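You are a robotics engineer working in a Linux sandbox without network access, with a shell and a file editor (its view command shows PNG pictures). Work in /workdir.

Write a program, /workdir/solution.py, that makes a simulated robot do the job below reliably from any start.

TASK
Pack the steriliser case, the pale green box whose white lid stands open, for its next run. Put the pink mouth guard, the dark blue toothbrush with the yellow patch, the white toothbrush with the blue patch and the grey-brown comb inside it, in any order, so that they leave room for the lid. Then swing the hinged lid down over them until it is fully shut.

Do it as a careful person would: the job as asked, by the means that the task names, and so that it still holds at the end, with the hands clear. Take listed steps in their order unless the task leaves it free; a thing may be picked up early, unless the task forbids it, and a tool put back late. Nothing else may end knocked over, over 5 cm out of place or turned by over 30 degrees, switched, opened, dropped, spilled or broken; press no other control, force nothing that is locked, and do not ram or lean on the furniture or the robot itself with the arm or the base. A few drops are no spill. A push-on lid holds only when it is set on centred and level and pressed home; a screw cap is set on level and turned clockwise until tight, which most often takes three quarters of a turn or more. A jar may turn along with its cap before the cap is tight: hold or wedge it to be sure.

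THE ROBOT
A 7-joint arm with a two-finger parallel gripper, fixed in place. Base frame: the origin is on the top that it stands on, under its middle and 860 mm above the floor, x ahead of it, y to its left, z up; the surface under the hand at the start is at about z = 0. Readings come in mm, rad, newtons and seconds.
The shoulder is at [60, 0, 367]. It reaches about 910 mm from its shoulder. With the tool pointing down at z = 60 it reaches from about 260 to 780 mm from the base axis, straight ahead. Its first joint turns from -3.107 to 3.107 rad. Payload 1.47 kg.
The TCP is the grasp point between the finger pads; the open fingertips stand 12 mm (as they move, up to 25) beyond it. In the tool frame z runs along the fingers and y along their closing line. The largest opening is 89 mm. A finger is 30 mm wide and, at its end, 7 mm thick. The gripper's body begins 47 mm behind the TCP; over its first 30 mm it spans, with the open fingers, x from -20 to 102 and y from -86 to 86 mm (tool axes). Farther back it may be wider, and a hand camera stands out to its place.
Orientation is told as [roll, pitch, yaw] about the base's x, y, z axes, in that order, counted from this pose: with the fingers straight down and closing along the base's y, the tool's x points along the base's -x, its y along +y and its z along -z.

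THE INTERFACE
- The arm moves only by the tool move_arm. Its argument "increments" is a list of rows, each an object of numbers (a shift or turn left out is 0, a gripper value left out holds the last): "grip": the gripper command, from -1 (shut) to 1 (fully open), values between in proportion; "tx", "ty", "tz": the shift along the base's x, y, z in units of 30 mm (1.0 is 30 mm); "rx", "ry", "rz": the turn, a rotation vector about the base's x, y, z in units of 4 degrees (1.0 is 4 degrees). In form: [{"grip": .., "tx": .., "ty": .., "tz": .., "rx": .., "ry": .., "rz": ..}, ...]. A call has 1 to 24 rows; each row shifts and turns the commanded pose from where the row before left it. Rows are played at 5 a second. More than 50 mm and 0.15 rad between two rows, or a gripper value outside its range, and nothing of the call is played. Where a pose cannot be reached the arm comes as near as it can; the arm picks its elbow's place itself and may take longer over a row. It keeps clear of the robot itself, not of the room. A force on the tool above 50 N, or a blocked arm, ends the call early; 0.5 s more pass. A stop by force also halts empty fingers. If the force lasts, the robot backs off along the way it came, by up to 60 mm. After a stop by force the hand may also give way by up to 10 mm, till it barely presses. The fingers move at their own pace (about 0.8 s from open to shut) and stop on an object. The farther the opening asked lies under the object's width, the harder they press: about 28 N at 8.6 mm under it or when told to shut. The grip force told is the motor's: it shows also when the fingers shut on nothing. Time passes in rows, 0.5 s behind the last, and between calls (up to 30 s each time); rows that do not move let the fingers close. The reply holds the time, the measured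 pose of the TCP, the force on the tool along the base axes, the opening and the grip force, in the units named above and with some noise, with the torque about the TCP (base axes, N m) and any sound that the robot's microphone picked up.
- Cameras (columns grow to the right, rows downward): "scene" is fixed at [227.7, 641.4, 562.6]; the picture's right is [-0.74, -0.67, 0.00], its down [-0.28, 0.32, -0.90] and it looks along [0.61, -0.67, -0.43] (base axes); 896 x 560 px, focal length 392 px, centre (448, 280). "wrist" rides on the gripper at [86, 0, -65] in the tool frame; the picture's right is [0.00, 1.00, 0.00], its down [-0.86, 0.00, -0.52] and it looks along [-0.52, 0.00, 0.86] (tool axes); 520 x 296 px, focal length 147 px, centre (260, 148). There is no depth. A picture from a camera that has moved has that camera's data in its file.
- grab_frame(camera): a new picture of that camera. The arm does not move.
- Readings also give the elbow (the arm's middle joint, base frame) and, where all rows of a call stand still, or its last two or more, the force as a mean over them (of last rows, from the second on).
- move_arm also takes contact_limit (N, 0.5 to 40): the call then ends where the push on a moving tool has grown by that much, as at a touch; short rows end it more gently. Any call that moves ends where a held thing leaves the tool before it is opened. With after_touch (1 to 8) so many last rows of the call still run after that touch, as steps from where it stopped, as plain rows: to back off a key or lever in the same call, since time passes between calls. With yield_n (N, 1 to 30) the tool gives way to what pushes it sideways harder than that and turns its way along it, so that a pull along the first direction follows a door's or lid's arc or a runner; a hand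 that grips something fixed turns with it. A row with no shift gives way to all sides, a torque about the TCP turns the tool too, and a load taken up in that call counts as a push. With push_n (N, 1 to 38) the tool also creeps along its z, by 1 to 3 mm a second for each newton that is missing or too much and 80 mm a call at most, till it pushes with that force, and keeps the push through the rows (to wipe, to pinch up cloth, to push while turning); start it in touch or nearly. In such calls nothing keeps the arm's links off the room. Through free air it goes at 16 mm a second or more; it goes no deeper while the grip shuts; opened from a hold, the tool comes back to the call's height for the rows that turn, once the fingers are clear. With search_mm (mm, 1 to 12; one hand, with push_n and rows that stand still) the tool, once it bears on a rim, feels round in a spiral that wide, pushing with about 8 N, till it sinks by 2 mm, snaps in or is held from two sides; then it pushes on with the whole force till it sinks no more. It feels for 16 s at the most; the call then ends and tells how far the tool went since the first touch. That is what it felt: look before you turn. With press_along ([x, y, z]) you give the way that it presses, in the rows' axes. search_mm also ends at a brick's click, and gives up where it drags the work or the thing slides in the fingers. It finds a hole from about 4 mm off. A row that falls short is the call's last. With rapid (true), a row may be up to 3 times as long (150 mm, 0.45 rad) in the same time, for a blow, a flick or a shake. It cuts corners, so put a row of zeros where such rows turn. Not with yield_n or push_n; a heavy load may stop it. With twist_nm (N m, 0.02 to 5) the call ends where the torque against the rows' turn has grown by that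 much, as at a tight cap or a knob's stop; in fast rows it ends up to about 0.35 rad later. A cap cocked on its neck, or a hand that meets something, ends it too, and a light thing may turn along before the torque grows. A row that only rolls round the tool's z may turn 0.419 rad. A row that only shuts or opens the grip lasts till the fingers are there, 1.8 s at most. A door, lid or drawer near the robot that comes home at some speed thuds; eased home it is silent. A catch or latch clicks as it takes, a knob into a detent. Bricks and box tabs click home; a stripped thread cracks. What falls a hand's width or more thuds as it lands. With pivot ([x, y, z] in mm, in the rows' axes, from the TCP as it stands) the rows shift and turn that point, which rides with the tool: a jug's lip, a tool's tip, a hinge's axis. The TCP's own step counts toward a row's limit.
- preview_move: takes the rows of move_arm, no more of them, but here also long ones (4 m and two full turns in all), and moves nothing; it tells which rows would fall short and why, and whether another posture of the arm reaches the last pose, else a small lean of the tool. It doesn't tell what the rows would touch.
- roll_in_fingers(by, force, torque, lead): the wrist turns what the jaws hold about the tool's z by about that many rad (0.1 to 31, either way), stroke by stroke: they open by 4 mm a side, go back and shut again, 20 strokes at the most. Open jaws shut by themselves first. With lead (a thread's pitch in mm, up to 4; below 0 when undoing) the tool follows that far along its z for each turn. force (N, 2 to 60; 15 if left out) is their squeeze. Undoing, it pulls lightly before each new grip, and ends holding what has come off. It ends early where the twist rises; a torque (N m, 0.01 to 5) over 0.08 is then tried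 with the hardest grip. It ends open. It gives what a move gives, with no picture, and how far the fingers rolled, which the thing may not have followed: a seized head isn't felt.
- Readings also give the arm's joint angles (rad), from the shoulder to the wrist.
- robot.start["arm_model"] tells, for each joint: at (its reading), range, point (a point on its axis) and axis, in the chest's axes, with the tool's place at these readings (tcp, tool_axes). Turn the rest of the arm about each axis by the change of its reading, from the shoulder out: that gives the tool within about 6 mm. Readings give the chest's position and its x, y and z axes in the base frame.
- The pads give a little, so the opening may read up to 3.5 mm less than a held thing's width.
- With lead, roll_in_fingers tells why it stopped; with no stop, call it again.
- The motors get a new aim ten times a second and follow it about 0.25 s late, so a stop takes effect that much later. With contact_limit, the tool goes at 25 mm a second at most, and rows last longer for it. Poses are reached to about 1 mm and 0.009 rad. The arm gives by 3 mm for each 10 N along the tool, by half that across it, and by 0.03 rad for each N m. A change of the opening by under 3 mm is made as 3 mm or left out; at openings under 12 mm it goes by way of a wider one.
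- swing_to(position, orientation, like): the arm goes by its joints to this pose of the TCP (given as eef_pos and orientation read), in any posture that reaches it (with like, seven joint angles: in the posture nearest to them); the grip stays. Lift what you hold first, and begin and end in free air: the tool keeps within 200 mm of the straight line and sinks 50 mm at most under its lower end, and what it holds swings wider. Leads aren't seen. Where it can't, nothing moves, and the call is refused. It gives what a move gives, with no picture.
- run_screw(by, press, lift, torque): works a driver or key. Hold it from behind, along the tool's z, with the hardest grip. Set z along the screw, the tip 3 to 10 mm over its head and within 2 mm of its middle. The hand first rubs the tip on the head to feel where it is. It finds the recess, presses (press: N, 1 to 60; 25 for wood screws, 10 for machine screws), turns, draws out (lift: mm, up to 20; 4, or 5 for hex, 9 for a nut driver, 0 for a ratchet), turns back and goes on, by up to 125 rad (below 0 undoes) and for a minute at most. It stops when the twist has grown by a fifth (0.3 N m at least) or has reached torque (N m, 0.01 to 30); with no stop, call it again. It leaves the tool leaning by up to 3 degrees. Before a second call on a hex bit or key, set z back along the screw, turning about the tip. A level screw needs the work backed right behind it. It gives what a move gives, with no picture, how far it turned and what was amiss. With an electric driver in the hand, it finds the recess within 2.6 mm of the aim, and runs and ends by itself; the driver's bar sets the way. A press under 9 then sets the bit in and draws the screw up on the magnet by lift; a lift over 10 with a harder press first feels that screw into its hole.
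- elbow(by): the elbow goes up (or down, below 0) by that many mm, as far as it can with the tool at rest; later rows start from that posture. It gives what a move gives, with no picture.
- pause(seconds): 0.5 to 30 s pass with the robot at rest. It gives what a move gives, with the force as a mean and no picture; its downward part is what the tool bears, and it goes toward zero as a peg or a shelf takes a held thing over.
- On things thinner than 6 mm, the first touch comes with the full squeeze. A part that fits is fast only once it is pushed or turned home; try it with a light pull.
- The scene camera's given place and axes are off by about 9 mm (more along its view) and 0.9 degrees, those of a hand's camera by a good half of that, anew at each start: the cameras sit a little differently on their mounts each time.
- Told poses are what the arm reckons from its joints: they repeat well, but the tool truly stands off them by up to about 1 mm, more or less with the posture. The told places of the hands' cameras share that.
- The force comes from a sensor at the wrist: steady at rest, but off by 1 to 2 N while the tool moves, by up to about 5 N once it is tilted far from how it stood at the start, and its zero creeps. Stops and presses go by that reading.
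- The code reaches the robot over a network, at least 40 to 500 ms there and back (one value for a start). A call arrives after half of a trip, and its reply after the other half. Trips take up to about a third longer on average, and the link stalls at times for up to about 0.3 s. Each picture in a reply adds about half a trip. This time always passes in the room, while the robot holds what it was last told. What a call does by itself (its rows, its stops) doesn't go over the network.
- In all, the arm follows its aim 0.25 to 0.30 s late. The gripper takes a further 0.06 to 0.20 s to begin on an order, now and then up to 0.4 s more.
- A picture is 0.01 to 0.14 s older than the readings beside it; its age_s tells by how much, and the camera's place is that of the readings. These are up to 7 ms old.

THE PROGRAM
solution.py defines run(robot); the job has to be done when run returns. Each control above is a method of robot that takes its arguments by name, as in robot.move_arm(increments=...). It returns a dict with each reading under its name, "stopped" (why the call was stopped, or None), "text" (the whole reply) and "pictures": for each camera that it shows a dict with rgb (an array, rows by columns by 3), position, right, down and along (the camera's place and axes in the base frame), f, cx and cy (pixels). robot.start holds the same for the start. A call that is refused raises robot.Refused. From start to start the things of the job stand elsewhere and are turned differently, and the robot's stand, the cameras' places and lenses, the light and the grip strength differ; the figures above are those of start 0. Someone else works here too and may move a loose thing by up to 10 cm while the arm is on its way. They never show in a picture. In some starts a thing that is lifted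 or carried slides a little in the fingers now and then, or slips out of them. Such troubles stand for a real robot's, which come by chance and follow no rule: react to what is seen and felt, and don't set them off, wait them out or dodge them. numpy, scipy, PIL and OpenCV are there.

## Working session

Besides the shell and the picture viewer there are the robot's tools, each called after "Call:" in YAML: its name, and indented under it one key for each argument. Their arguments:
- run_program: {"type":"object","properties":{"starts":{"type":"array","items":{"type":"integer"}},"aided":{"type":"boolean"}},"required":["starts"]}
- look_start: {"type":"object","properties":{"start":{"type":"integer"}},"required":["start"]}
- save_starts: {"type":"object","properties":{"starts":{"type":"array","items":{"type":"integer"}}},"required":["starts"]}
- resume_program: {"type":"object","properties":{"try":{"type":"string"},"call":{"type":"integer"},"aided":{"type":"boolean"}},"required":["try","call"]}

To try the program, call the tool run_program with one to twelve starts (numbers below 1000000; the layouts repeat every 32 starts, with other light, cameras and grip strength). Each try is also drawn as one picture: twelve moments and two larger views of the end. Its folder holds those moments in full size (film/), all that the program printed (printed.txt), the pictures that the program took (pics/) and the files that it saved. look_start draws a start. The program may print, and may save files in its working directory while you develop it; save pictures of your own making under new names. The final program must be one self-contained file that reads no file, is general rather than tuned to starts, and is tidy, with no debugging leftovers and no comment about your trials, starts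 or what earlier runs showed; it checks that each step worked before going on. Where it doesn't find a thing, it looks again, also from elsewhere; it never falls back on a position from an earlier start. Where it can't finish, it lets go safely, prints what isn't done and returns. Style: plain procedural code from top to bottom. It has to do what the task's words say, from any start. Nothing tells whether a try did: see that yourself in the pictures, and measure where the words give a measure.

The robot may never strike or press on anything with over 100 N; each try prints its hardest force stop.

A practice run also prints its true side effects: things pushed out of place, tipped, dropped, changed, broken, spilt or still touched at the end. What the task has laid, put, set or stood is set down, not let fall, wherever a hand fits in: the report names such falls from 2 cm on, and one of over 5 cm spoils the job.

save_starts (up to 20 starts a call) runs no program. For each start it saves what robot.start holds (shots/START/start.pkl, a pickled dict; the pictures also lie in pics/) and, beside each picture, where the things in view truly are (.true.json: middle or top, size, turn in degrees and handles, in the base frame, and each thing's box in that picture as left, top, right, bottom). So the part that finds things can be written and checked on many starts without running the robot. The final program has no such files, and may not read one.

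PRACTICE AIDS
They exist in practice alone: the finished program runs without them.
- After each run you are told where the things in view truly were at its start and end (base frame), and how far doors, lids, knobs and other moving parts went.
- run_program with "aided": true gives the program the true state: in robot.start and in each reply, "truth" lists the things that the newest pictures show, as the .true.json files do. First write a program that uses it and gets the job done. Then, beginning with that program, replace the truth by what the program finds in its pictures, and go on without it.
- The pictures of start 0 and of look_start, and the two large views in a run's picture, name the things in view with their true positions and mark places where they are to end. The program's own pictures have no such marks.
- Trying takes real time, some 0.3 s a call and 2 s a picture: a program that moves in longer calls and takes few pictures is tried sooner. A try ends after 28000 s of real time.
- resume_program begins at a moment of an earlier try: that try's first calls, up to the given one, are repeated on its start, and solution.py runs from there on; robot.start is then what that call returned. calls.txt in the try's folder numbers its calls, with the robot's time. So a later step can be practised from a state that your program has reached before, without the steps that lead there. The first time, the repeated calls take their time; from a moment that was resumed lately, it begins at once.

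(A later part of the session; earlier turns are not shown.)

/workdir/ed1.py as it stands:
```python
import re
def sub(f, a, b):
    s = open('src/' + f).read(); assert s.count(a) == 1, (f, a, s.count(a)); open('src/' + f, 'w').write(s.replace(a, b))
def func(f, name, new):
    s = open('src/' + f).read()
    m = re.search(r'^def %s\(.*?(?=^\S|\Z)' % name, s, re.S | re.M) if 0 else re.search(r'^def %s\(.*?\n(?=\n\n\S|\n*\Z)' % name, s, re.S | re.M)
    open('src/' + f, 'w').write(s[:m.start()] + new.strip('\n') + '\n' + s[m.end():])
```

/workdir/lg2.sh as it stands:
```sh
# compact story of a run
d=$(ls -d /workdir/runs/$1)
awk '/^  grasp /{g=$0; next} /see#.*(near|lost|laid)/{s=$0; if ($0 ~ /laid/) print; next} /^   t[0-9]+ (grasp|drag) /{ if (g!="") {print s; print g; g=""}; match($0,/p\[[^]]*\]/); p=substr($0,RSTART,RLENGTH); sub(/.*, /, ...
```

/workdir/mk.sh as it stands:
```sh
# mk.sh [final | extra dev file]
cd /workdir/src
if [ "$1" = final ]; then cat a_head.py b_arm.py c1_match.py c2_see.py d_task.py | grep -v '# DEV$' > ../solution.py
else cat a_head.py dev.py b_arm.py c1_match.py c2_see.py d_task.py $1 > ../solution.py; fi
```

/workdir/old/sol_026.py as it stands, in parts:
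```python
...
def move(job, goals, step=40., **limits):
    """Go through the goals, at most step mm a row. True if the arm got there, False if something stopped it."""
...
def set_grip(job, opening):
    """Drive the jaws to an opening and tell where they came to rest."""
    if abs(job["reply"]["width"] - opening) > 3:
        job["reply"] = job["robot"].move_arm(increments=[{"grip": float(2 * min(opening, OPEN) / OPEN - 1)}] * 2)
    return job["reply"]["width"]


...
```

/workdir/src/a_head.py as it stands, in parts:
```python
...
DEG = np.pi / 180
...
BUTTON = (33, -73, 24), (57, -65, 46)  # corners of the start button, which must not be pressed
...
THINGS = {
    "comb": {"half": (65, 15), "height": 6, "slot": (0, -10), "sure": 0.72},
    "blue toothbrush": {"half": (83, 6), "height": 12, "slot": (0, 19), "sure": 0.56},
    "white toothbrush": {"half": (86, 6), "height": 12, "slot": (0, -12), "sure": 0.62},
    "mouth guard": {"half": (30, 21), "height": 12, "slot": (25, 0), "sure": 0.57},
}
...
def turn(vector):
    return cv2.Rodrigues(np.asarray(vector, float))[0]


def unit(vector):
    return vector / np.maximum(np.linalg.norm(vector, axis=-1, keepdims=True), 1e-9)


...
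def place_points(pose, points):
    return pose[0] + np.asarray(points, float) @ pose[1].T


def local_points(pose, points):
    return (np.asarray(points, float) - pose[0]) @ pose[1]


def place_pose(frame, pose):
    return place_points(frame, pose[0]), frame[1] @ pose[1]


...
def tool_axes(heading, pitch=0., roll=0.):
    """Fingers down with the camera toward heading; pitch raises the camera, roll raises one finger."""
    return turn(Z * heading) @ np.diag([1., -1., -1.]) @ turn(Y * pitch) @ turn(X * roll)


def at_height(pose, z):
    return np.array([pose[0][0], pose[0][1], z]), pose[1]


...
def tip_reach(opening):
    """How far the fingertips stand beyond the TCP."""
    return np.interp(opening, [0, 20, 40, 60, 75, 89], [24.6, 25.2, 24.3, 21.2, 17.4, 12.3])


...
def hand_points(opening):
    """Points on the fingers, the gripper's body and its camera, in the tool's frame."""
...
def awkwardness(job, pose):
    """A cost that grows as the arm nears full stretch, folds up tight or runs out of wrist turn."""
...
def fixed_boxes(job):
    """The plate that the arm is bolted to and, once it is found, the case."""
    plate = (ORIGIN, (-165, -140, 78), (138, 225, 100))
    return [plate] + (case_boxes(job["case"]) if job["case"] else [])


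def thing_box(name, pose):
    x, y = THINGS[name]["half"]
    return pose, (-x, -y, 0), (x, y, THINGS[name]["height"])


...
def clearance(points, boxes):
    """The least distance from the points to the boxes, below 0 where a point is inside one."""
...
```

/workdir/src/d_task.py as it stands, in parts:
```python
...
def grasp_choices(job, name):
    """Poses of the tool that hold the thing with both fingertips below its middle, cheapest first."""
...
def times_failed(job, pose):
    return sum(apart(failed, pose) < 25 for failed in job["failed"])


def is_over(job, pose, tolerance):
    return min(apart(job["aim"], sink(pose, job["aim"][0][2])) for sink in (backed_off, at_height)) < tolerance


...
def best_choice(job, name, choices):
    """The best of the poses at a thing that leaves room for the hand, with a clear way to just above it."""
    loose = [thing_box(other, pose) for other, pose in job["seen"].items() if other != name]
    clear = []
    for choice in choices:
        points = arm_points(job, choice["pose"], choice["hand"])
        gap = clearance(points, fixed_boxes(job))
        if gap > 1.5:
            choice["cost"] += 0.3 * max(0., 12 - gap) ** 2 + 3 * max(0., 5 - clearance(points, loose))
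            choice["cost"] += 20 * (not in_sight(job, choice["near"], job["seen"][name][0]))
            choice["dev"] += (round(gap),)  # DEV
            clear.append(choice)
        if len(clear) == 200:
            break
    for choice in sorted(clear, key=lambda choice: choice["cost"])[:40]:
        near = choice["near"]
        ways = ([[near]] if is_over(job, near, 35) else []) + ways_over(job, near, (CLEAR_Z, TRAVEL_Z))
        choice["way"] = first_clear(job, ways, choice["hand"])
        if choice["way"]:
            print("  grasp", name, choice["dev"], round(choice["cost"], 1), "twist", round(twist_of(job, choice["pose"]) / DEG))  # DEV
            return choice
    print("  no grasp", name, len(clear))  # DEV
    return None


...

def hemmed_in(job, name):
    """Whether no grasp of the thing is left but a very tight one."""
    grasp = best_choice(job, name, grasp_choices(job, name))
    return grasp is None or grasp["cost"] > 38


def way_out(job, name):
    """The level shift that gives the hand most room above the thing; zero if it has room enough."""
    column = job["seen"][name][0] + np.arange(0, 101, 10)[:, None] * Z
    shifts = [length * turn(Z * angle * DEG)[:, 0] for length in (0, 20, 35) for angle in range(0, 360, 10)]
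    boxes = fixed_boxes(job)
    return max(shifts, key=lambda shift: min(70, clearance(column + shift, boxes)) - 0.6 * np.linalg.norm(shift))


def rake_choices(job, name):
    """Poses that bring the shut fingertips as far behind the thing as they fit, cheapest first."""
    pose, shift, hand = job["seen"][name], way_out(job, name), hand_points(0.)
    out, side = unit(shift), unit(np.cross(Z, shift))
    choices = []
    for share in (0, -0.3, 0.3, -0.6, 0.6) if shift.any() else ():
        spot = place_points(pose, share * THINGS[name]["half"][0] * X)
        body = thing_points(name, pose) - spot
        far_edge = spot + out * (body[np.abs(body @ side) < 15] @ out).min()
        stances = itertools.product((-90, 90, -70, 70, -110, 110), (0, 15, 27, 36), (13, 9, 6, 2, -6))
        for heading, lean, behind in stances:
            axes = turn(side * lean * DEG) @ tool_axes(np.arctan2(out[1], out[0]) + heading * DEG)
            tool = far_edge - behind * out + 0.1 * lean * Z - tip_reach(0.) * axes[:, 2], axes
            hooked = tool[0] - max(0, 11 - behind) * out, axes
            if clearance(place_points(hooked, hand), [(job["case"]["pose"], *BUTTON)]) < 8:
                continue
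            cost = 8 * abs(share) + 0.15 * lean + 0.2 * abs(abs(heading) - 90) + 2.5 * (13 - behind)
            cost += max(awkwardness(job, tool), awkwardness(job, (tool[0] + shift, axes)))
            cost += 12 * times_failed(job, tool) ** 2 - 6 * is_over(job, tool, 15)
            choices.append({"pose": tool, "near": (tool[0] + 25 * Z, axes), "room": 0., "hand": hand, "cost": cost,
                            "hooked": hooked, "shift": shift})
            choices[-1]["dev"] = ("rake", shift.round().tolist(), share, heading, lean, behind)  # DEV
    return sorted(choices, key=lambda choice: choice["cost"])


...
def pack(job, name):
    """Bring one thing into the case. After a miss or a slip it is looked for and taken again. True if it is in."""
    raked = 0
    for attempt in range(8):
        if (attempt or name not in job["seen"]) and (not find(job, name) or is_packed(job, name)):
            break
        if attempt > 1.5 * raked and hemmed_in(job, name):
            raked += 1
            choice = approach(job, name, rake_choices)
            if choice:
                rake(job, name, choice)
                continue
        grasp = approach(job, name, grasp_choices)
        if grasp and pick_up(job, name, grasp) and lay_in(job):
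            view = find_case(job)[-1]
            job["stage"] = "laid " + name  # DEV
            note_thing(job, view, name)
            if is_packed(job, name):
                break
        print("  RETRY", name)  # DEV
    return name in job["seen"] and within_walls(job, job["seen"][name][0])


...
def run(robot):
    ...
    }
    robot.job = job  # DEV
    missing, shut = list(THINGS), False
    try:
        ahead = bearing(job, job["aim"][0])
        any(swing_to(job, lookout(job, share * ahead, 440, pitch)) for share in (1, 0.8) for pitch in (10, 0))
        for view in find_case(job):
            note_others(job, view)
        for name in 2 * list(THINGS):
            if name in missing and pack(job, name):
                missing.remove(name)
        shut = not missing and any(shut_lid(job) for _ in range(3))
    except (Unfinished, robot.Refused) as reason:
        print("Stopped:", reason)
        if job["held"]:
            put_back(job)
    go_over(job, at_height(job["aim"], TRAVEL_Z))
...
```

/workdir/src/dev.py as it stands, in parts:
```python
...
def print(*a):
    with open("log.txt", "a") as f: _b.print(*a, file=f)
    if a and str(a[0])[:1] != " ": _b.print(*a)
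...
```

```bash
cd /workdir && cat src/a_head.py src/b_arm.py; ls runs | tail -30
```

```text
"""Pack the steriliser case with the comb, two toothbrushes and the mouth guard, then shut its lid.

Lengths are in mm and angles in rad. A pose is (position, 3x3 axes), in the base frame unless told otherwise.
"""
import itertools

import cv2
import numpy as np
from scipy.spatial.transform import Rotation

DEG = np.pi / 180
X, Y, Z = np.eye(3)
ORIGIN = (np.zeros(3), np.eye(3))

# The case, in its own frame: origin under its middle, x along it, y toward the hinge.
CASE_HALF = np.array([115., 65.])
RIM_Z, FLOOR_Z, WALL = 70., 18., 6.
TUBE_Y, TUBE_Z = 51., 53.  # a violet lamp tube runs along each long wall
HINGE = np.array([0., 67., 73.])
LID_REACH, LID_THICK = 143., 7.
BUTTON = (33, -73, 24), (57, -65, 46)  # corners of the start button, which must not be pressed
SHUT_Z = 86.  # the top of the shut lid lies below this

# The things in packing order: half sizes along their own x and y, height, place in the case,
# and how well a picture has to match for the thing to count as seen.
THINGS = {
    "comb": {"half": (65, 15), "height": 6, "slot": (0, -10), "sure": 0.72},
    "blue toothbrush": {"half": (83, 6), "height": 12, "slot": (0, 19), "sure": 0.56},
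    "white toothbrush": {"half": (86, 6), "height": 12, "slot": (0, -12), "sure": 0.62},
    "mouth guard": {"half": (30, 21), "height": 12, "slot": (25, 0), "sure": 0.57},
}

OPEN = 89.
REACH = 800.     # no grasp is possible farther than this from the arm's first axis
PAD = 20 * Z     # where the fingers hold a thing, in the tool's frame
CLEAR_Z = 190.   # from here up the fingers pass over whatever stands about
TRAVEL_Z = 265.  # and from here up over the open lid


class Unfinished(Exception):
    """The job can't be taken any further."""


# ---------------------------------------------------------------- geometry

def turn(vector):
    return cv2.Rodrigues(np.asarray(vector, float))[0]


def unit(vector):
    return vector / np.maximum(np.linalg.norm(vector, axis=-1, keepdims=True), 1e-9)


def score_of(found):
    return found[0]


def place_points(pose, points):
    return pose[0] + np.asarray(points, float) @ pose[1].T


def local_points(pose, points):
    return (np.asarray(points, float) - pose[0]) @ pose[1]


def place_pose(frame, pose):
    return place_points(frame, pose[0]), frame[1] @ pose[1]


def local_pose(frame, pose):
    return local_points(frame, pose[0]), frame[1].T @ pose[1]


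def apart(first, second):
    """How far two poses differ, a turn counting as the arc that it makes at about 70 mm."""
    return np.linalg.norm(first[0] - second[0]) + 50 * np.linalg.norm(first[1] - second[1])


def tool_axes(heading, pitch=0., roll=0.):
    """Fingers down with the camera toward heading; pitch raises the camera, roll raises one finger."""
    return turn(Z * heading) @ np.diag([1., -1., -1.]) @ turn(Y * pitch) @ turn(X * roll)


def at_height(pose, z):
    return np.array([pose[0][0], pose[0][1], z]), pose[1]


def backed_off(pose, z):
    """The pose drawn back along the fingers to the height z."""
    return pose[0] + pose[1][:, 2] * (z - pose[0][2]) / pose[1][2, 2], pose[1]


def lid_pose(case):
    """The lid's frame: origin on the hinge, its underside in the plane z = 0, its free edge toward -y."""
    return place_pose(case["pose"], (HINGE, turn(-X * case["lid"])))


def in_case(job, pose):
    return place_pose(job["case"]["pose"], pose)


def within_walls(job, points):
    return bool(np.all(np.abs(local_points(job["case"]["pose"], points)[..., :2]) < CASE_HALF))


def bearing(job, point):
    """The direction of a point from the arm's first axis."""
    return np.arctan2(point[1] - job["shoulder"][1], point[0] - job["shoulder"][0])


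def lean_of(pose):
    """The rotation vector that tips the fingers from straight down into this pose."""
    x, y, z = pose[1][:, 2]
    return unit(np.array([y, -x, 0.])) * np.arctan2(np.hypot(x, y), -z)


def twist_of(job, pose):
    """How far the camera is turned from facing away from the robot; the last joint ends near half a turn."""
    level = pose[1][:, 0] @ turn(lean_of(pose)) @ turn(Z * bearing(job, pose[0]))
    return np.arctan2(level[1], level[0])


# ---------------------------------------------------------------- room for the hand

def tip_reach(opening):
    """How far the fingertips stand beyond the TCP."""
    return np.interp(opening, [0, 20, 40, 60, 75, 89], [24.6, 25.2, 24.3, 21.2, 17.4, 12.3])


def box_points(low, high, spacing):
    spans = [np.linspace(a, b, int(np.ceil((b - a) / spacing)) + 1) for a, b in zip(low, high)]
    points = np.array(list(itertools.product(*spans)))
    return points[((points == low) | (points == high)).any(axis=1)]


def finger_points(opening):
    """Points along the outline of one finger and its linkage, in the tool's frame."""
    tip, gap = tip_reach(opening), opening / 2
    knuckle = np.interp(opening, [0, 20, 40, 89], [57, 65, 72, 86])
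    finger = np.array([(0, -12), (0, 0), (7, 0), (7, -15), (14, -15), (14, -38), (18, -41)]) + (gap, tip)
    corners = np.vstack([finger, [(knuckle - 5, -46), (knuckle, -50), (knuckle, -66)]])
    sides = zip(corners, corners[1:])
    outline = np.vstack([np.linspace(a, b, int(np.linalg.norm(b - a) / 4) + 2)[1:] for a, b in sides])
    return np.vstack([np.insert(outline, 0, x, axis=1) for x in (-15, 0, 15)])


def hand_points(opening):
    """Points on the fingers, the gripper's body and its camera, in the tool's frame."""
    body = [((-20, -55, -80), (20, 55, -47)), ((-36, -52, -150), (36, 52, -80)),
            ((-58, -20, -130), (-36, 20, -85)), ((68, -15, -105), (102, 15, -57)),
            ((-40, -40, -250), (40, 40, -150))]
    finger = finger_points(opening)
    return np.vstack([finger, finger * [1, -1, 1]] + [box_points(low, high, 25.) for low, high in body])


def wrist_of(job, pose):
    """Where the forearm ends: behind the hand and set off toward the robot."""
    along = pose[1][:, 2]
    outward = unit((pose[0] - job["shoulder"]) * [1, 1, 0])
    return pose[0] - 247 * along - 76 * unit(outward - along * (outward @ along))


def arm_points(job, pose, load):
    """The points that ride with the tool, and points under the wrist and forearm, in the base frame."""
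    wrist = wrist_of(job, pose)
    forearm = wrist + np.arange(0, 151, 30)[:, None] * unit(job["shoulder"] + 200 * Z - wrist)
    around = 45 * unit(np.array([(x, y, -z) for x in (-1, 0, 1) for y in (-1, 0, 1) for z in (0.2, 1)]))
    return np.vstack([place_points(pose, load), *(forearm[:, None] + around)])


def awkwardness(job, pose):
    """A cost that grows as the arm nears full stretch, folds up tight or runs out of wrist turn."""
    wrist = wrist_of(job, pose) - job["shoulder"]
    outward = unit((pose[0] - job["shoulder"]) * [1, 1, 0])
    twist = abs(twist_of(job, pose))
    return (max(0., np.linalg.norm(wrist) - 618) + 0.6 * max(0., 165 - wrist @ outward)
            + 0.5 * max(0., twist / DEG - 135) + twist)


def case_boxes(case):
    """The case's walls, lamp tubes, start button and lid, each as (pose, low corner, high corner)."""
    x, y = CASE_HALF
    parts = [((-x, -y, 0), (x, WALL - y, RIM_Z)), ((-x, y - WALL, 0), (x, y, RIM_Z)),
             ((-x, -y, 0), (WALL - x, y, RIM_Z)), ((x - WALL, -y, 0), (x, y, RIM_Z)),
             ((-90, -y, 48), (90, -49, 56)), ((-90, 49, 48), (90, y, 56)), BUTTON]
    lid = (lid_pose(case), (-x, -LID_REACH, 0), (x, 0, LID_THICK))
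    return [(case["pose"], low, high) for low, high in parts] + [lid]


def fixed_boxes(job):
    """The plate that the arm is bolted to and, once it is found, the case."""
    plate = (ORIGIN, (-165, -140, 78), (138, 225, 100))
    return [plate] + (case_boxes(job["case"]) if job["case"] else [])


def thing_box(name, pose):
    x, y = THINGS[name]["half"]
    return pose, (-x, -y, 0), (x, y, THINGS[name]["height"])


def thing_points(name, pose):
    return place_points(pose, box_points(*thing_box(name, pose)[1:], 15.))


def clearance(points, boxes):
    """The least distance from the points to the boxes, below 0 where a point is inside one."""
    least = np.inf
    for pose, low, high in boxes:
        local = local_points(pose, points)
        outside = np.maximum(np.array(low) - local, local - np.array(high))
        distance = np.linalg.norm(np.maximum(outside, 0), axis=-1) + np.minimum(outside.max(axis=-1), 0)
        least = np.minimum(least, distance.min(axis=-1))
    return least


def in_sight(job, tool, points):
    """Whether the hand's camera has a free line to all the points when the tool stands at that pose."""
    camera = place_points(tool, job["mount"][0])
    return clearance(np.vstack(np.linspace(points, camera, 40)[2:]), fixed_boxes(job)) > 2


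# ---------------------------------------------------------------- moving the arm

def measured_pose(reply):
    axes = Rotation.from_euler("xyz", reply["orientation"]).as_matrix() @ tool_axes(np.pi)
    return np.array(reply["eef_pos"], float), axes


def path_through(job, goals, step, swing=7.5 * DEG):
    """Poses on straight lines through the goals, turning the way that keeps the last joint in its range."""
    poses = [job["aim"]]
    for goal in goals:
        start, end = [np.r_[pose[0], lean_of(pose), bearing(job, pose[0]) + twist_of(job, pose)]
                      for pose in (poses[-1], goal)]
        change = end - start
        steps = max(np.linalg.norm(change[:3]) / step, np.linalg.norm(change[3:] * [1.3, 1.3, 0, 1]) / swing)
        states = np.linspace(start, end, int(steps + 1.99))[1:]
        poses += [(state[:3], turn(state[3:6]) @ tool_axes(state[6])) for state in states]
    return poses


def rows_along(poses):
    rows = []
    for before, after in zip(poses, poses[1:]):
        spin = Rotation.from_matrix(after[1] @ before[1].T).as_rotvec()
        values = np.r_[(after[0] - before[0]) / 30, spin / (4 * DEG)]
        rows.append(dict(zip(("tx", "ty", "tz", "rx", "ry", "rz"), map(float, values))))
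    return rows


def follow_load(job, reached):
    """Keep track of where a held thing is. False if it has just slipped out."""
    held, stopped = job["held"], job["reply"]["stopped"] or ""
    if not held:
        return True
    gripped = job["reply"]["width"] > 0.55 * held["width"]
    if gripped or stopped:
        job["seen"][held["name"]] = place_pose(reached, held["pose"])
    if not gripped or "left the tool" in stopped:
        print(f"The {held['name']} slipped out of the fingers.")
        job["held"] = None
    return bool(job["held"])


def move(job, goals, step=40., **limits):
    """Go through the goals, at most step mm a row. True if the arm got there, False if something stopped it."""
    poses = path_through(job, goals, step)
    rows = rows_along(poses)
    for first in range(0, len(rows), 24):
        job["reply"] = job["robot"].move_arm(increments=rows[first:first + 24], **limits)
        aim, reached = poses[min(first + 24, len(rows))], measured_pose(job["reply"])
        trace(job, aim)  # DEV
        if not follow_load(job, reached) or job["reply"]["stopped"] or apart(aim, reached) > 10:
            job["aim"] = reached
            return False
        # Rows add up small errors, so the tally of the aim is drawn toward what the arm reports.
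        job["aim"] = (aim[0] + reached[0]) / 2, Rotation.from_matrix([aim[1], reached[1]]).mean().as_matrix()
    return True


def creep(job, goal):
    """Creep toward the goal. True if the tool met something on the way, twice at the same place."""
    touch = None
    for _ in range(8):
        if move(job, [goal], 0.7, contact_limit=0.9):
            return False
        if "as was asked" not in (job["reply"]["stopped"] or "") or touch and apart(touch, job["aim"]) < 1.5:
            break
        touch = job["aim"]
    return True


def set_grip(job, opening):
    """Drive the jaws to an opening and tell where they came to rest."""
    if abs(job["reply"]["width"] - opening) > 3:
        job["reply"] = job["robot"].move_arm(increments=[{"grip": float(2 * min(opening, OPEN) / OPEN - 1)}] * 2)
        trace(job, job["aim"])  # DEV
    return job["reply"]["width"]


def swing_to(job, pose):
    """Swing to a pose in the plain posture: elbow up and the whole arm in one upright plane."""
    angles = Rotation.from_matrix(pose[1] @ tool_axes(np.pi).T).as_euler("xyz")
    like = [float(bearing(job, pose[0])), -0.2, 0., 2.1, 0., 1.3, float(-twist_of(job, pose))]
    try:
        job["reply"] = job["robot"].swing_to(position=pose[0].tolist(), orientation=angles.tolist(), like=like)
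    except job["robot"].Refused:
        print("   swing refused", __import__("sys").exc_info()[1])  # DEV
        return False
    trace(job, pose)  # DEV
    job["aim"] = measured_pose(job["reply"])
    return not job["reply"]["stopped"]


def can_follow(job, goals):
    """Ask the robot whether its joints and its own body allow this way."""
    try:
        reply = job["robot"].preview_move(increments=rows_along(path_through(job, goals, 130., 30 * DEG)))
    except job["robot"].Refused:
        print("   preview refused", __import__("sys").exc_info()[1])  # DEV
        return False
    if "would fall short" in reply: print("   preview:", reply["text"][:150])  # DEV
    return "would fall short" not in reply


def ways_over(job, goal, heights, detours=([],)):
    """Ways that rise to one of the heights, cross, and come down on the goal, upright or along the fingers."""
    ways = []
    for z, detour in itertools.product(np.unique(np.maximum(heights, goal[0][2])), detours):
        for rise, sink in itertools.product((backed_off, at_height), repeat=2):
            if (rise is backed_off or job["aim"][1][2, 2] > -0.998) and (sink is backed_off or goal[1][2, 2] > -0.998):
                ways.append([rise(job["aim"], max(z, job["aim"][0][2])), *[at_height(pose, z) for pose in detour],
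                             sink(goal, z), sink(goal, np.clip(CLEAR_Z, goal[0][2], z)), goal])
    return ways


def first_clear(job, ways, load):
    """The first of the ways to one goal that keeps hand and load off the case and that the arm can follow."""
    def gap(poses):
        return clearance(np.vstack([arm_points(job, pose, load) for pose in poses]), fixed_boxes(job))

    wanted = min(15., gap([job["aim"], ways[0][-1]]) - 1)
    tight = []
    for way in ways:
        room = gap(path_through(job, way, 18.))
        if room > wanted and can_follow(job, way):
            return way
        if min(3., wanted - 3) < room <= wanted:
            tight.append((room, way))
    return next((way for _, way in sorted(tight, key=score_of, reverse=True) if can_follow(job, way)), None)


def travel(job, way, step=35.):
    """Follow a way, slowly and by feel where the hand is low among things. After a touch it draws back."""
    poses = path_through(job, way, step)
    legs = zip(poses, poses[1:])
    for low, stretch in itertools.groupby(legs, lambda leg: leg[1][0][2] < min(CLEAR_Z - 3, leg[0][0][2] + 5)):
        goals = [end for _, end in stretch]
        if not (move(job, goals, 15., contact_limit=4.5) if low else move(job, goals, step)):
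            passed = int(np.argmin([apart(job["aim"], pose) for pose in poses]))
            move(job, [poses[max(passed - 1, 0)]], 10.)
            return False
    return True


def go_over(job, goal):
    """Take the hand over everything to a high pose. True if it got there."""
    way = first_clear(job, ways_over(job, goal, (CLEAR_Z, TRAVEL_Z)), hand_points(job["reply"]["width"]))
    return bool(way) and travel(job, way)


023_start24
023_start42
023_start48
024_start100
024_start101
024_start102
024_start103
024_start104
024_start105
024_start106
024_start107
024_start108
024_start109
024_start110
024_start111
025_start106
025_start8
025_start9
026_start112
026_start113
026_start114
026_start115
026_start116
026_start117
026_start118
026_start119
026_start120
026_start121
026_start122
026_start123
```

```bash
cd /workdir && sh lg2.sh 026_start121 | head -120; ls runs/026_start121; ls runs/026_start121/pics | wc -l
```

```text
calls.txt
film
film.png
pics
printed.txt
solution.py
262awk: fatal: cannot open file `/workdir/runs/026_start121/log.txt' for reading: No such file or directory
```

```bash
cd /workdir && cat src/dev.py src/x_drop.py; cat mkres.py; cat runs/026_start121/printed.txt | head -20; head -c 1500 runs/026_start121/calls.txt
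```

```text
import builtins as _b
def print(*a):
    with open("log.txt", "a") as f: _b.print(*a, file=f)
    if a and str(a[0])[:1] != " ": _b.print(*a)
import pickle as _pk
_LOG = []; _T = {}
class spy:
    def __init__(s, robot): s.robot = robot; s.job = None
    def __getattr__(s, k): return getattr(s.robot, k)
    def grab_frame(s, camera):
        reply = s.robot.grab_frame(camera=camera); r = s.job["reply"]
        _LOG.append({"camera": camera, "truth": reply.get("truth"), "eef_pos": r["eef_pos"], "orientation": r["orientation"], "width": r["width"], "clock": r["clock"], "stage": s.job.get("stage"),
                     "job": _pk.loads(_pk.dumps({k: v for k, v in s.job.items() if k not in ("robot", "reply")}))})
        _T.clear()
        for t in reply.get("truth") or []:
            _T[("white toothbrush" if t["size"][2] > 170 else "blue toothbrush") if t["name"] == "toothbrush" else t["name"]] = t
        _pk.dump(_LOG, open("looks.pkl", "wb"))
        return reply
def report(job, name, margin, pose):
    c = place_points(pose, THINGS[name]["height"] / 2 * Z); st = state_of(pose)
    err = "err %s t%d" % (((c - _T[name]["centre"]) @ pose[1]).round().astype(int).tolist(), _T[name]["tilt"]) if name in _T else ""
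    print("  see#%d %s: %s %.2f %s %s %s" % (len(_LOG) - 1, job.get("stage").split()[0], name, margin, c.round().astype(int).tolist(), (st[3:] / DEG).round().astype(int).tolist(), err))
def report_case(job, score, case):
    st = case["state"]; err = ""
    if "UV steriliser" in _T and "UV steriliser lid" in _T:
        err = "err %s %.1f" % (((place_points(case["pose"], 35 * Z) - _T["UV steriliser"]["centre"]) @ case["pose"][1]).round().astype(int).tolist(), st[6] / DEG - _T["UV steriliser lid"]["now"])
    print("  see#%d %s: case %.2f %s %s %s" % (len(_LOG) - 1, job.get("stage"), score, st[:3].round().astype(int).tolist(), (st[3:] / DEG).round(1).tolist(), err))
def trace(job, aim):
    r = job["reply"]
    extra = [l for l in r["text"].split("\n") if l.startswith("heard")]
    print("   t%.0f %s p%s e%.1f w%.1f F%s q%s %s %s" % (r["clock"], job.get("stage"), np.round(r["eef_pos"]).astype(int).tolist(), np.linalg.norm(aim[0] - r["eef_pos"]), r["width"], r["contact_force"], np.round(r["joint angles"], 1).tolist(), extra or "", ("TOUCH" if "as much as was asked" in r["stopped"] else "STOP " + r["stopped"][:160]) if r["stopped"] else ""))


_lower, _dropped = lower, set()
def lower(job, release):
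    name = job["held"]["name"]
    if name in _dropped: return _lower(job, release)
    _dropped.add(name)
    rng = np.random.default_rng(int(job["reply"]["clock"] * 10))
    here = local_pose(job["case"]["pose"], job["aim"])
    centre = local_points(job["case"]["pose"], place_pose(job["aim"], job["held"]["pose"])[0])
    goal = np.array([rng.uniform(-25, 25), rng.uniform(-92, -72) - (THINGS[name]["half"][1] - 6) * 1.3, centre[2]])
    move(job, [in_case(job, (here[0] + goal - centre, turn(Z * rng.normal() * 0.12) @ here[1]))], 15.)
    if job["held"]:
        print("  DROP", name, goal.round()); job["held"] = None
        set_grip(job, job["reply"]["width"] + 14); set_grip(job, 0.)
    return False
# mkres.py run look body.py : builds solution.py whose run() restores the job of that look and calls test(job)
import sys, pickle, base64, subprocess
L = pickle.load(open('runs/%s/looks.pkl' % sys.argv[1], 'rb'))
job = L[int(sys.argv[2])]['job']
src = '''
import base64
def run(robot):
    job = _pk.loads(base64.b64decode(%r))
    start = robot.start
    job["robot"] = spy(robot); job["robot"].job = job; job["reply"] = start
    test(job)
''' % base64.b64encode(pickle.dumps(job)).decode()
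open('src/x_res.py', 'w').write(src + open(sys.argv[3]).read())
subprocess.run(['sh', 'mk.sh', 'x_res.py'])
print(L[int(sys.argv[2])]['clock'], L[int(sys.argv[2])]['stage'])
The blue toothbrush slipped out of the fingers.
The blue toothbrush slipped out of the fingers.
The mouth guard slipped out of the fingers.
Not done: the blue toothbrush is not in the case.
Not done: the lid is not shut.
1 3.2 s swing_to
2 4.1 s preview_move
3 6.0 s move_arm
4 6.2 s grab_frame
5 7.0 s preview_move
6 10.1 s move_arm
7 10.3 s grab_frame
8 13.9 s preview_move
9 15.4 s move_arm
10 18.8 s move_arm
11 19.0 s grab_frame
12 21.7 s preview_move
13 27.8 s move_arm
14 28.0 s grab_frame
15 29.4 s preview_move
16 32.1 s move_arm
17 33.4 s move_arm
18 34.9 s move_arm
19 36.2 s move_arm
20 37.7 s move_arm
21 40.1 s move_arm
22 40.9 s preview_move
23 42.2 s move_arm
24 54.2 s move_arm
25 64.0 s move_arm
26 64.2 s grab_frame
27 69.2 s move_arm
28 71.9 s move_arm
29 73.3 s move_arm
30 74.6 s move_arm
31 76.8 s move_arm
32 77.0 s preview_move
33 78.7 s move_arm
34 80.4 s move_arm
35 80.6 s grab_frame
36 85.5 s preview_move
37 87.3 s move_arm
38 90.4 s move_arm
39 90.6 s grab_frame
40 92.3 s preview_move
41 98.4 s move_arm
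42 98.6 s grab_frame
43 99.6 s preview_move
44 102.4 s move_arm
45 103.7 s move_arm
46 105.1 s move_arm
47 106.4 s move_arm
48 107.9 s move_arm
49 110.2 s move_arm
50 111.0 s preview_move
51 112.3 s move_arm
52 113.6 s move_arm
53 114.1 s preview_move
54 115.8 s move_arm
55 118.0 s move_arm
56 118.2 s grab_frame
57 120.8 s preview_move
58 121.4 s preview_move
59 123.2 s move_arm
60 124.1 s move_arm
61 124.3 s grab_frame
62 126.9 s preview_move
63 133.1 s move_arm
64 133.2 s grab_frame
65 135.4 s preview_move
66 136.7 s move_arm
67 142.3 s move_arm
68 144.2 s move_arm
69 145.5 s move_arm
70 147.1 s move_arm
71 148.4 s move_arm
72 149.9 s move_arm
73 152.2 s move_arm
74 153.0 s 
```

```bash
cd /workdir && grep grab_frame runs/026_start121/calls.txt | awk '{printf "%s:%s ", NR, $1}' | head -c 1500; echo; ls runs/026_start121/pics | head -8; cat mont.py | head -30; ls v | head -30
```

```text
1:4 2:7 3:11 4:14 5:26 6:35 7:39 8:42 9:56 10:61 11:64 12:80 13:85 14:88 15:97 16:102 17:111 18:116 19:125 20:130 21:134 22:138 23:141 24:144 25:147 26:150 27:153 28:157 29:162 30:165 31:174 32:179 33:182 34:190 35:193 36:200 37:205 38:212 39:217 40:220 41:227 42:232 43:239 44:244 45:247 46:254 47:259 48:263 49:266 50:270 51:273 52:276 53:283 54:288 55:291 56:298 57:303 58:307 59:310 60:317 61:320 62:323 63:338 64:343 65:346 66:355 67:360 68:363 69:366 70:369 71:382 72:391 73:395 74:398 75:407 76:412 77:415 78:418 79:421 80:424 81:427 82:442 83:447 84:450 85:459 86:464 87:467 88:481 89:486 90:489 91:498 92:503 93:512 94:517 95:520 96:523 97:526 98:529 99:532 100:535 101:538 102:542 103:547 104:550 105:553 106:556 107:559 108:562 109:565 110:568 111:572 112:575 113:587 114:592 115:595 116:598 117:601 118:604 119:613 120:618 121:621 122:630 123:635 124:638 125:653 126:658 127:661 128:675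 129:684 
000_scene.json
000_scene.png
000_wrist.json
000_wrist.png
005_wrist.json
005_wrist.png
008_wrist.json
008_wrist.png
import sys
from PIL import Image,ImageDraw
def mont(files,out,cols=3,w=600):
    ims=[Image.open(f).convert('RGB') for f in files]
    h=int(w*ims[0].size[1]/ims[0].size[0])
    rows=(len(ims)+cols-1)//cols
    M=Image.new('RGB',(cols*w,rows*h))
    for i,(im,f) in enumerate(zip(ims,files)):
        im=im.resize((w,h),Image.LANCZOS); ImageDraw.Draw(im).text((3,3),f[-34:],fill=(255,255,0))
        M.paste(im,((i%cols)*w,(i//cols)*h))
    M.save(out)
if __name__=='__main__':
    mont(sys.argv[4:],sys.argv[1],int(sys.argv[2]),int(sys.argv[3]))
a.jpg
b.jpg
cal_006_start4.npy
cal_008_start0.npy
cal_008_start10.npy
cal_008_start16.npy
cal_008_start30.npy
cal_008_start5.npy
cal_008_start6.npy
cal_008_start7.npy
cal_009_start33.npy
cal_009_start34.npy
cal_009_start35.npy
cal_009_start38.npy
cal_009_start40.npy
cal_009_start41.npy
cal_009_start43.npy
cal_009_start44.npy
cal_009_start49.npy
cal_009_start59.npy
cal_009_start60.npy
hover.jpg
m.jpg
m2.jpg
near.jpg
```

View /workdir/runs/026_start121/film.png

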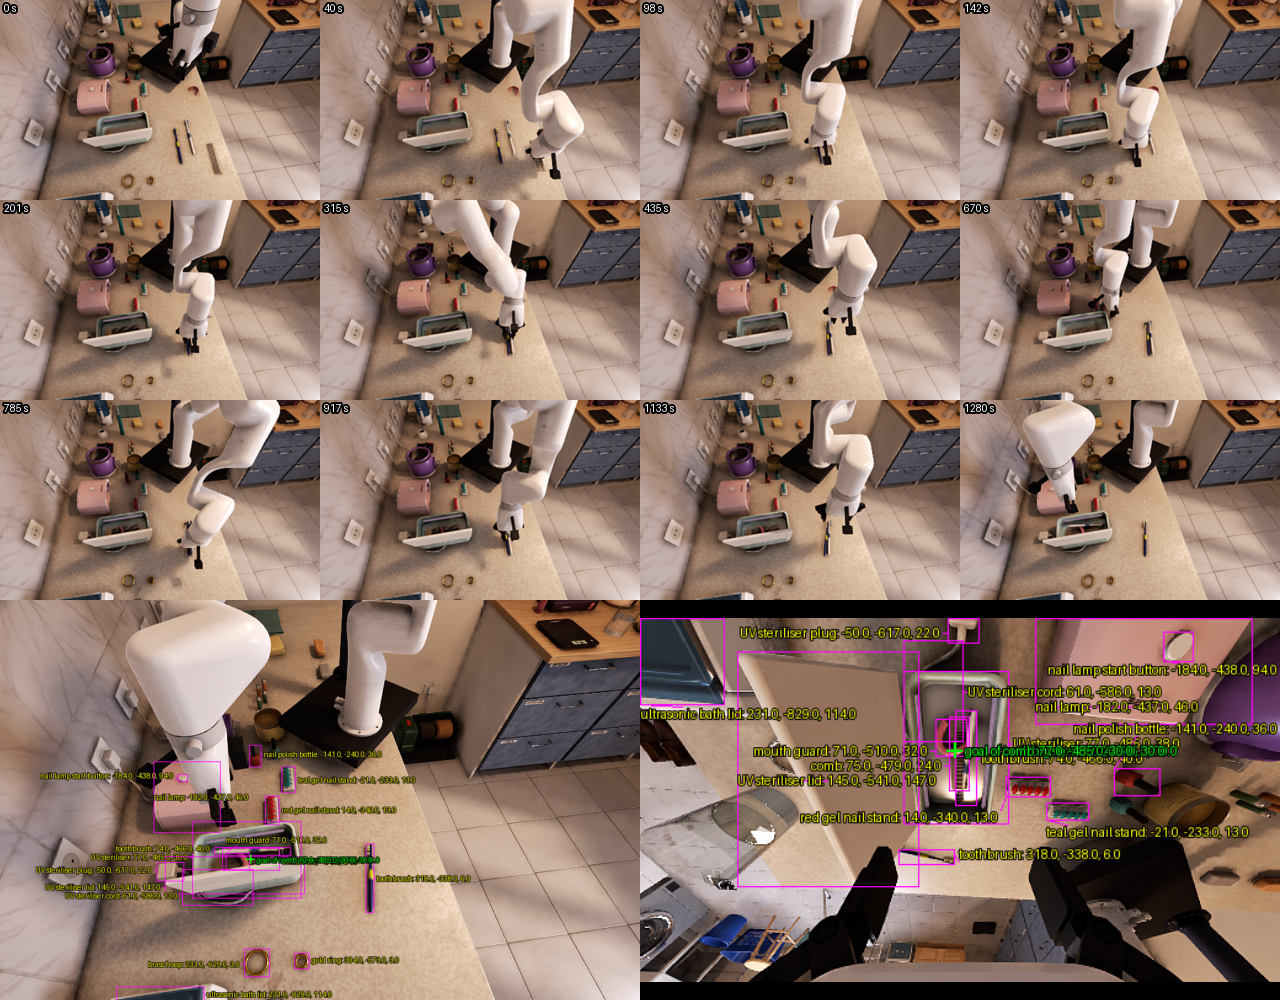

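```bash
cd /workdir && diff -q src/d_task.py old/src5/d_task.py; cat > e_pair.py <<'EOF'
from ed1 import *
sub('a_head.py', '''def thing_points(name, pose):
''', '''def loose_boxes(job, name):
    """The other things of the job, where they were last seen."""
    return [thing_box(other, pose) for other, pose in job["seen"].items() if other != name]


def thing_points(name, pose):
''')
sub('d_task.py', '''    loose = [thing_box(other, pose) for other, pose in job["seen"].items() if other != name]
    clear = []
''', '''    loose, clear = loose_boxes(job, name), []
''')
func('d_task.py', 'hemmed_in', '''
def hemmed_in(job, name):
    """Whether no grasp of the thing is left but a very tight one, or one that sets a finger on its neighbour."""
    grasp = best_choice(job, name, grasp_choices(job, name))
    if grasp is None or grasp["cost"] > 38:
        return True
    fingers = place_points(grasp["pose"], grasp["hand"]) + (4 + max(0., grasp["depth"])) * Z
    return clearance(fingers, loose_boxes(job, name)) < -1
''')
func('d_task.py', 'way_out', '''
def way_out(job, name):
    """The level shift that gives the hand most room above and beside the thing; zero if it has room enough."""
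    def room(shift):
        return min(70, clearance(column + shift, fixed)) + min(35, clearance(body + shift, loose))

    fixed, loose, body = fixed_boxes(job), loose_boxes(job, name), thing_points(name, job["seen"][name])
    column = job["seen"][name][0] + np.arange(0, 101, 10)[:, None] * Z
    shifts = [length * turn(Z * angle * DEG)[:, 0] for length in (0, 20, 35) for angle in range(0, 360, 10)]
    return max(shifts, key=lambda shift: room(shift) - 0.6 * np.linalg.norm(shift))


def rake_strokes(job, name):
    """Ways to slide a thing free, as (spot to hook, shift, cost). From beside another it may also go endways."""
    pose, shift = job["seen"][name], way_out(job, name)
    strokes = [(place_points(pose, share * THINGS[name]["half"][0] * X), shift, 8 * abs(share))
               for share in (0, -0.3, 0.3, -0.6, 0.6, -0.9, 0.9)]
    if clearance(thing_points(name, pose), loose_boxes(job, name)) < 10:
        along = unit(pose[1][:, 0] * [1, 1, 0])
        aside = unit(shift - along * (shift @ along))
        strokes += [(pose[0] + 12 * aside, length * along, cost) for length, cost in ((55, 10), (-55, 15))]
    return strokes if shift.any() else []
''')
func('d_task.py', 'rake_choices', '''
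def rake_choices(job, name):
    """Poses that bring the shut fingertips as far behind the thing as they fit, cheapest first."""
    hand, loose, choices = hand_points(0.), loose_boxes(job, name), []
    for spot, shift, stroke_cost in rake_strokes(job, name):
        out, side = unit(shift), unit(np.cross(Z, shift))
        body = thing_points(name, job["seen"][name]) - spot
        far_edge = spot + out * (body[np.abs(body @ side) < 15] @ out).min()
        stances = itertools.product((-90, 90, -70, 70, -110, 110), (0, 15, 27, 36), (13, 9, 6, 2, -6))
        for heading, lean, behind in stances:
            axes = turn(side * lean * DEG) @ tool_axes(np.arctan2(out[1], out[0]) + heading * DEG)
            tool = far_edge - behind * out + 0.1 * lean * Z - tip_reach(0.) * axes[:, 2], axes
            hooked = tool[0] - max(0, 11 - behind) * out, axes
            points = place_points(hooked, hand)
            if clearance(points, [(job["case"]["pose"], *BUTTON)]) < 8 or clearance(points, loose) < 0:
                continue
            cost = stroke_cost + 0.15 * lean + 0.2 * abs(abs(heading) - 90) + 2.5 * (13 - behind)
            cost += max(awkwardness(job, tool), awkwardness(job, (tool[0] + shift, axes)))
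            cost += 12 * times_failed(job, tool) ** 2 - 6 * is_over(job, tool, 15)
            choices.append({"pose": tool, "near": (tool[0] + 25 * Z, axes), "room": 0., "hand": hand, "cost": cost,
                            "hooked": hooked, "shift": shift})
            choices[-1]["dev"] = ("rake", shift.round().tolist(), round(stroke_cost, 1), heading, lean, behind)  # DEV
    return sorted(choices, key=lambda choice: choice["cost"])
''')
sub('d_task.py', '''    raked = 0
    for attempt in range(8):''', '''    raked, job["failed"] = 0, []
    for attempt in range(8):''')
sub('d_task.py', '2 * list(THINGS)', '3 * list(THINGS)')
EOF
./py e_pair.py && cat > src/x_pair.py <<'EOF'


_lay_in, _dropped = lay_in, set()
def lay_in(job):
    name = job["held"]["name"]
    if name in _dropped or name != "blue toothbrush" or "white toothbrush" not in job["seen"]: return _lay_in(job)
    _dropped.add(name)
    rng = np.random.default_rng(int(job["reply"]["clock"] * 10))
    other = job["seen"]["white toothbrush"]; mine = place_pose(job["aim"], job["held"]["pose"])
    yaw = lambda p: np.arctan2(p[1][1, 0], p[1][0, 0])
    d = (yaw(other) - yaw(mine) + np.pi / 2) % np.pi - np.pi / 2 + rng.normal() * 0.02
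    side = np.sign(local_points(other, mine[0])[1])
    spot = other[0] + turn(Z * yaw(other)) @ [rng.uniform(-12, 12), side * 14., 0]
    axes = turn(Z * d) @ job["aim"][1]
    goal = (spot + 14 * Z - axes @ job["held"]["pose"][0], axes)
    move(job, [at_height(goal, job["aim"][0][2])], 15.); move(job, [goal], 3., contact_limit=3)
    if job["held"]:
        print("  DROP", name, spot.round()); job["held"] = None
        set_grip(job, job["reply"]["width"] + 8)
    return False
EOF
sh mk.sh && timeout 500 ./py mock.py 25 4 2>&1 | tail -8; sh mk.sh x_pair.py
```

```text
The case is packed and its lid is shut.
25 sim 319 cpu 16 calls 113 looks 20
  grasp mouth guard ([21.0, -12.0], 105, 0, 32, 0, 'push', 0, 24) 13.7 twist 122
The case is packed and its lid is shut.
4 sim 290 cpu 17 calls 108 looks 19
  grasp mouth guard ([0.0, -21.0], 90, 3, 0, 0, 'push', 0, 55) -2.1 twist 36
```

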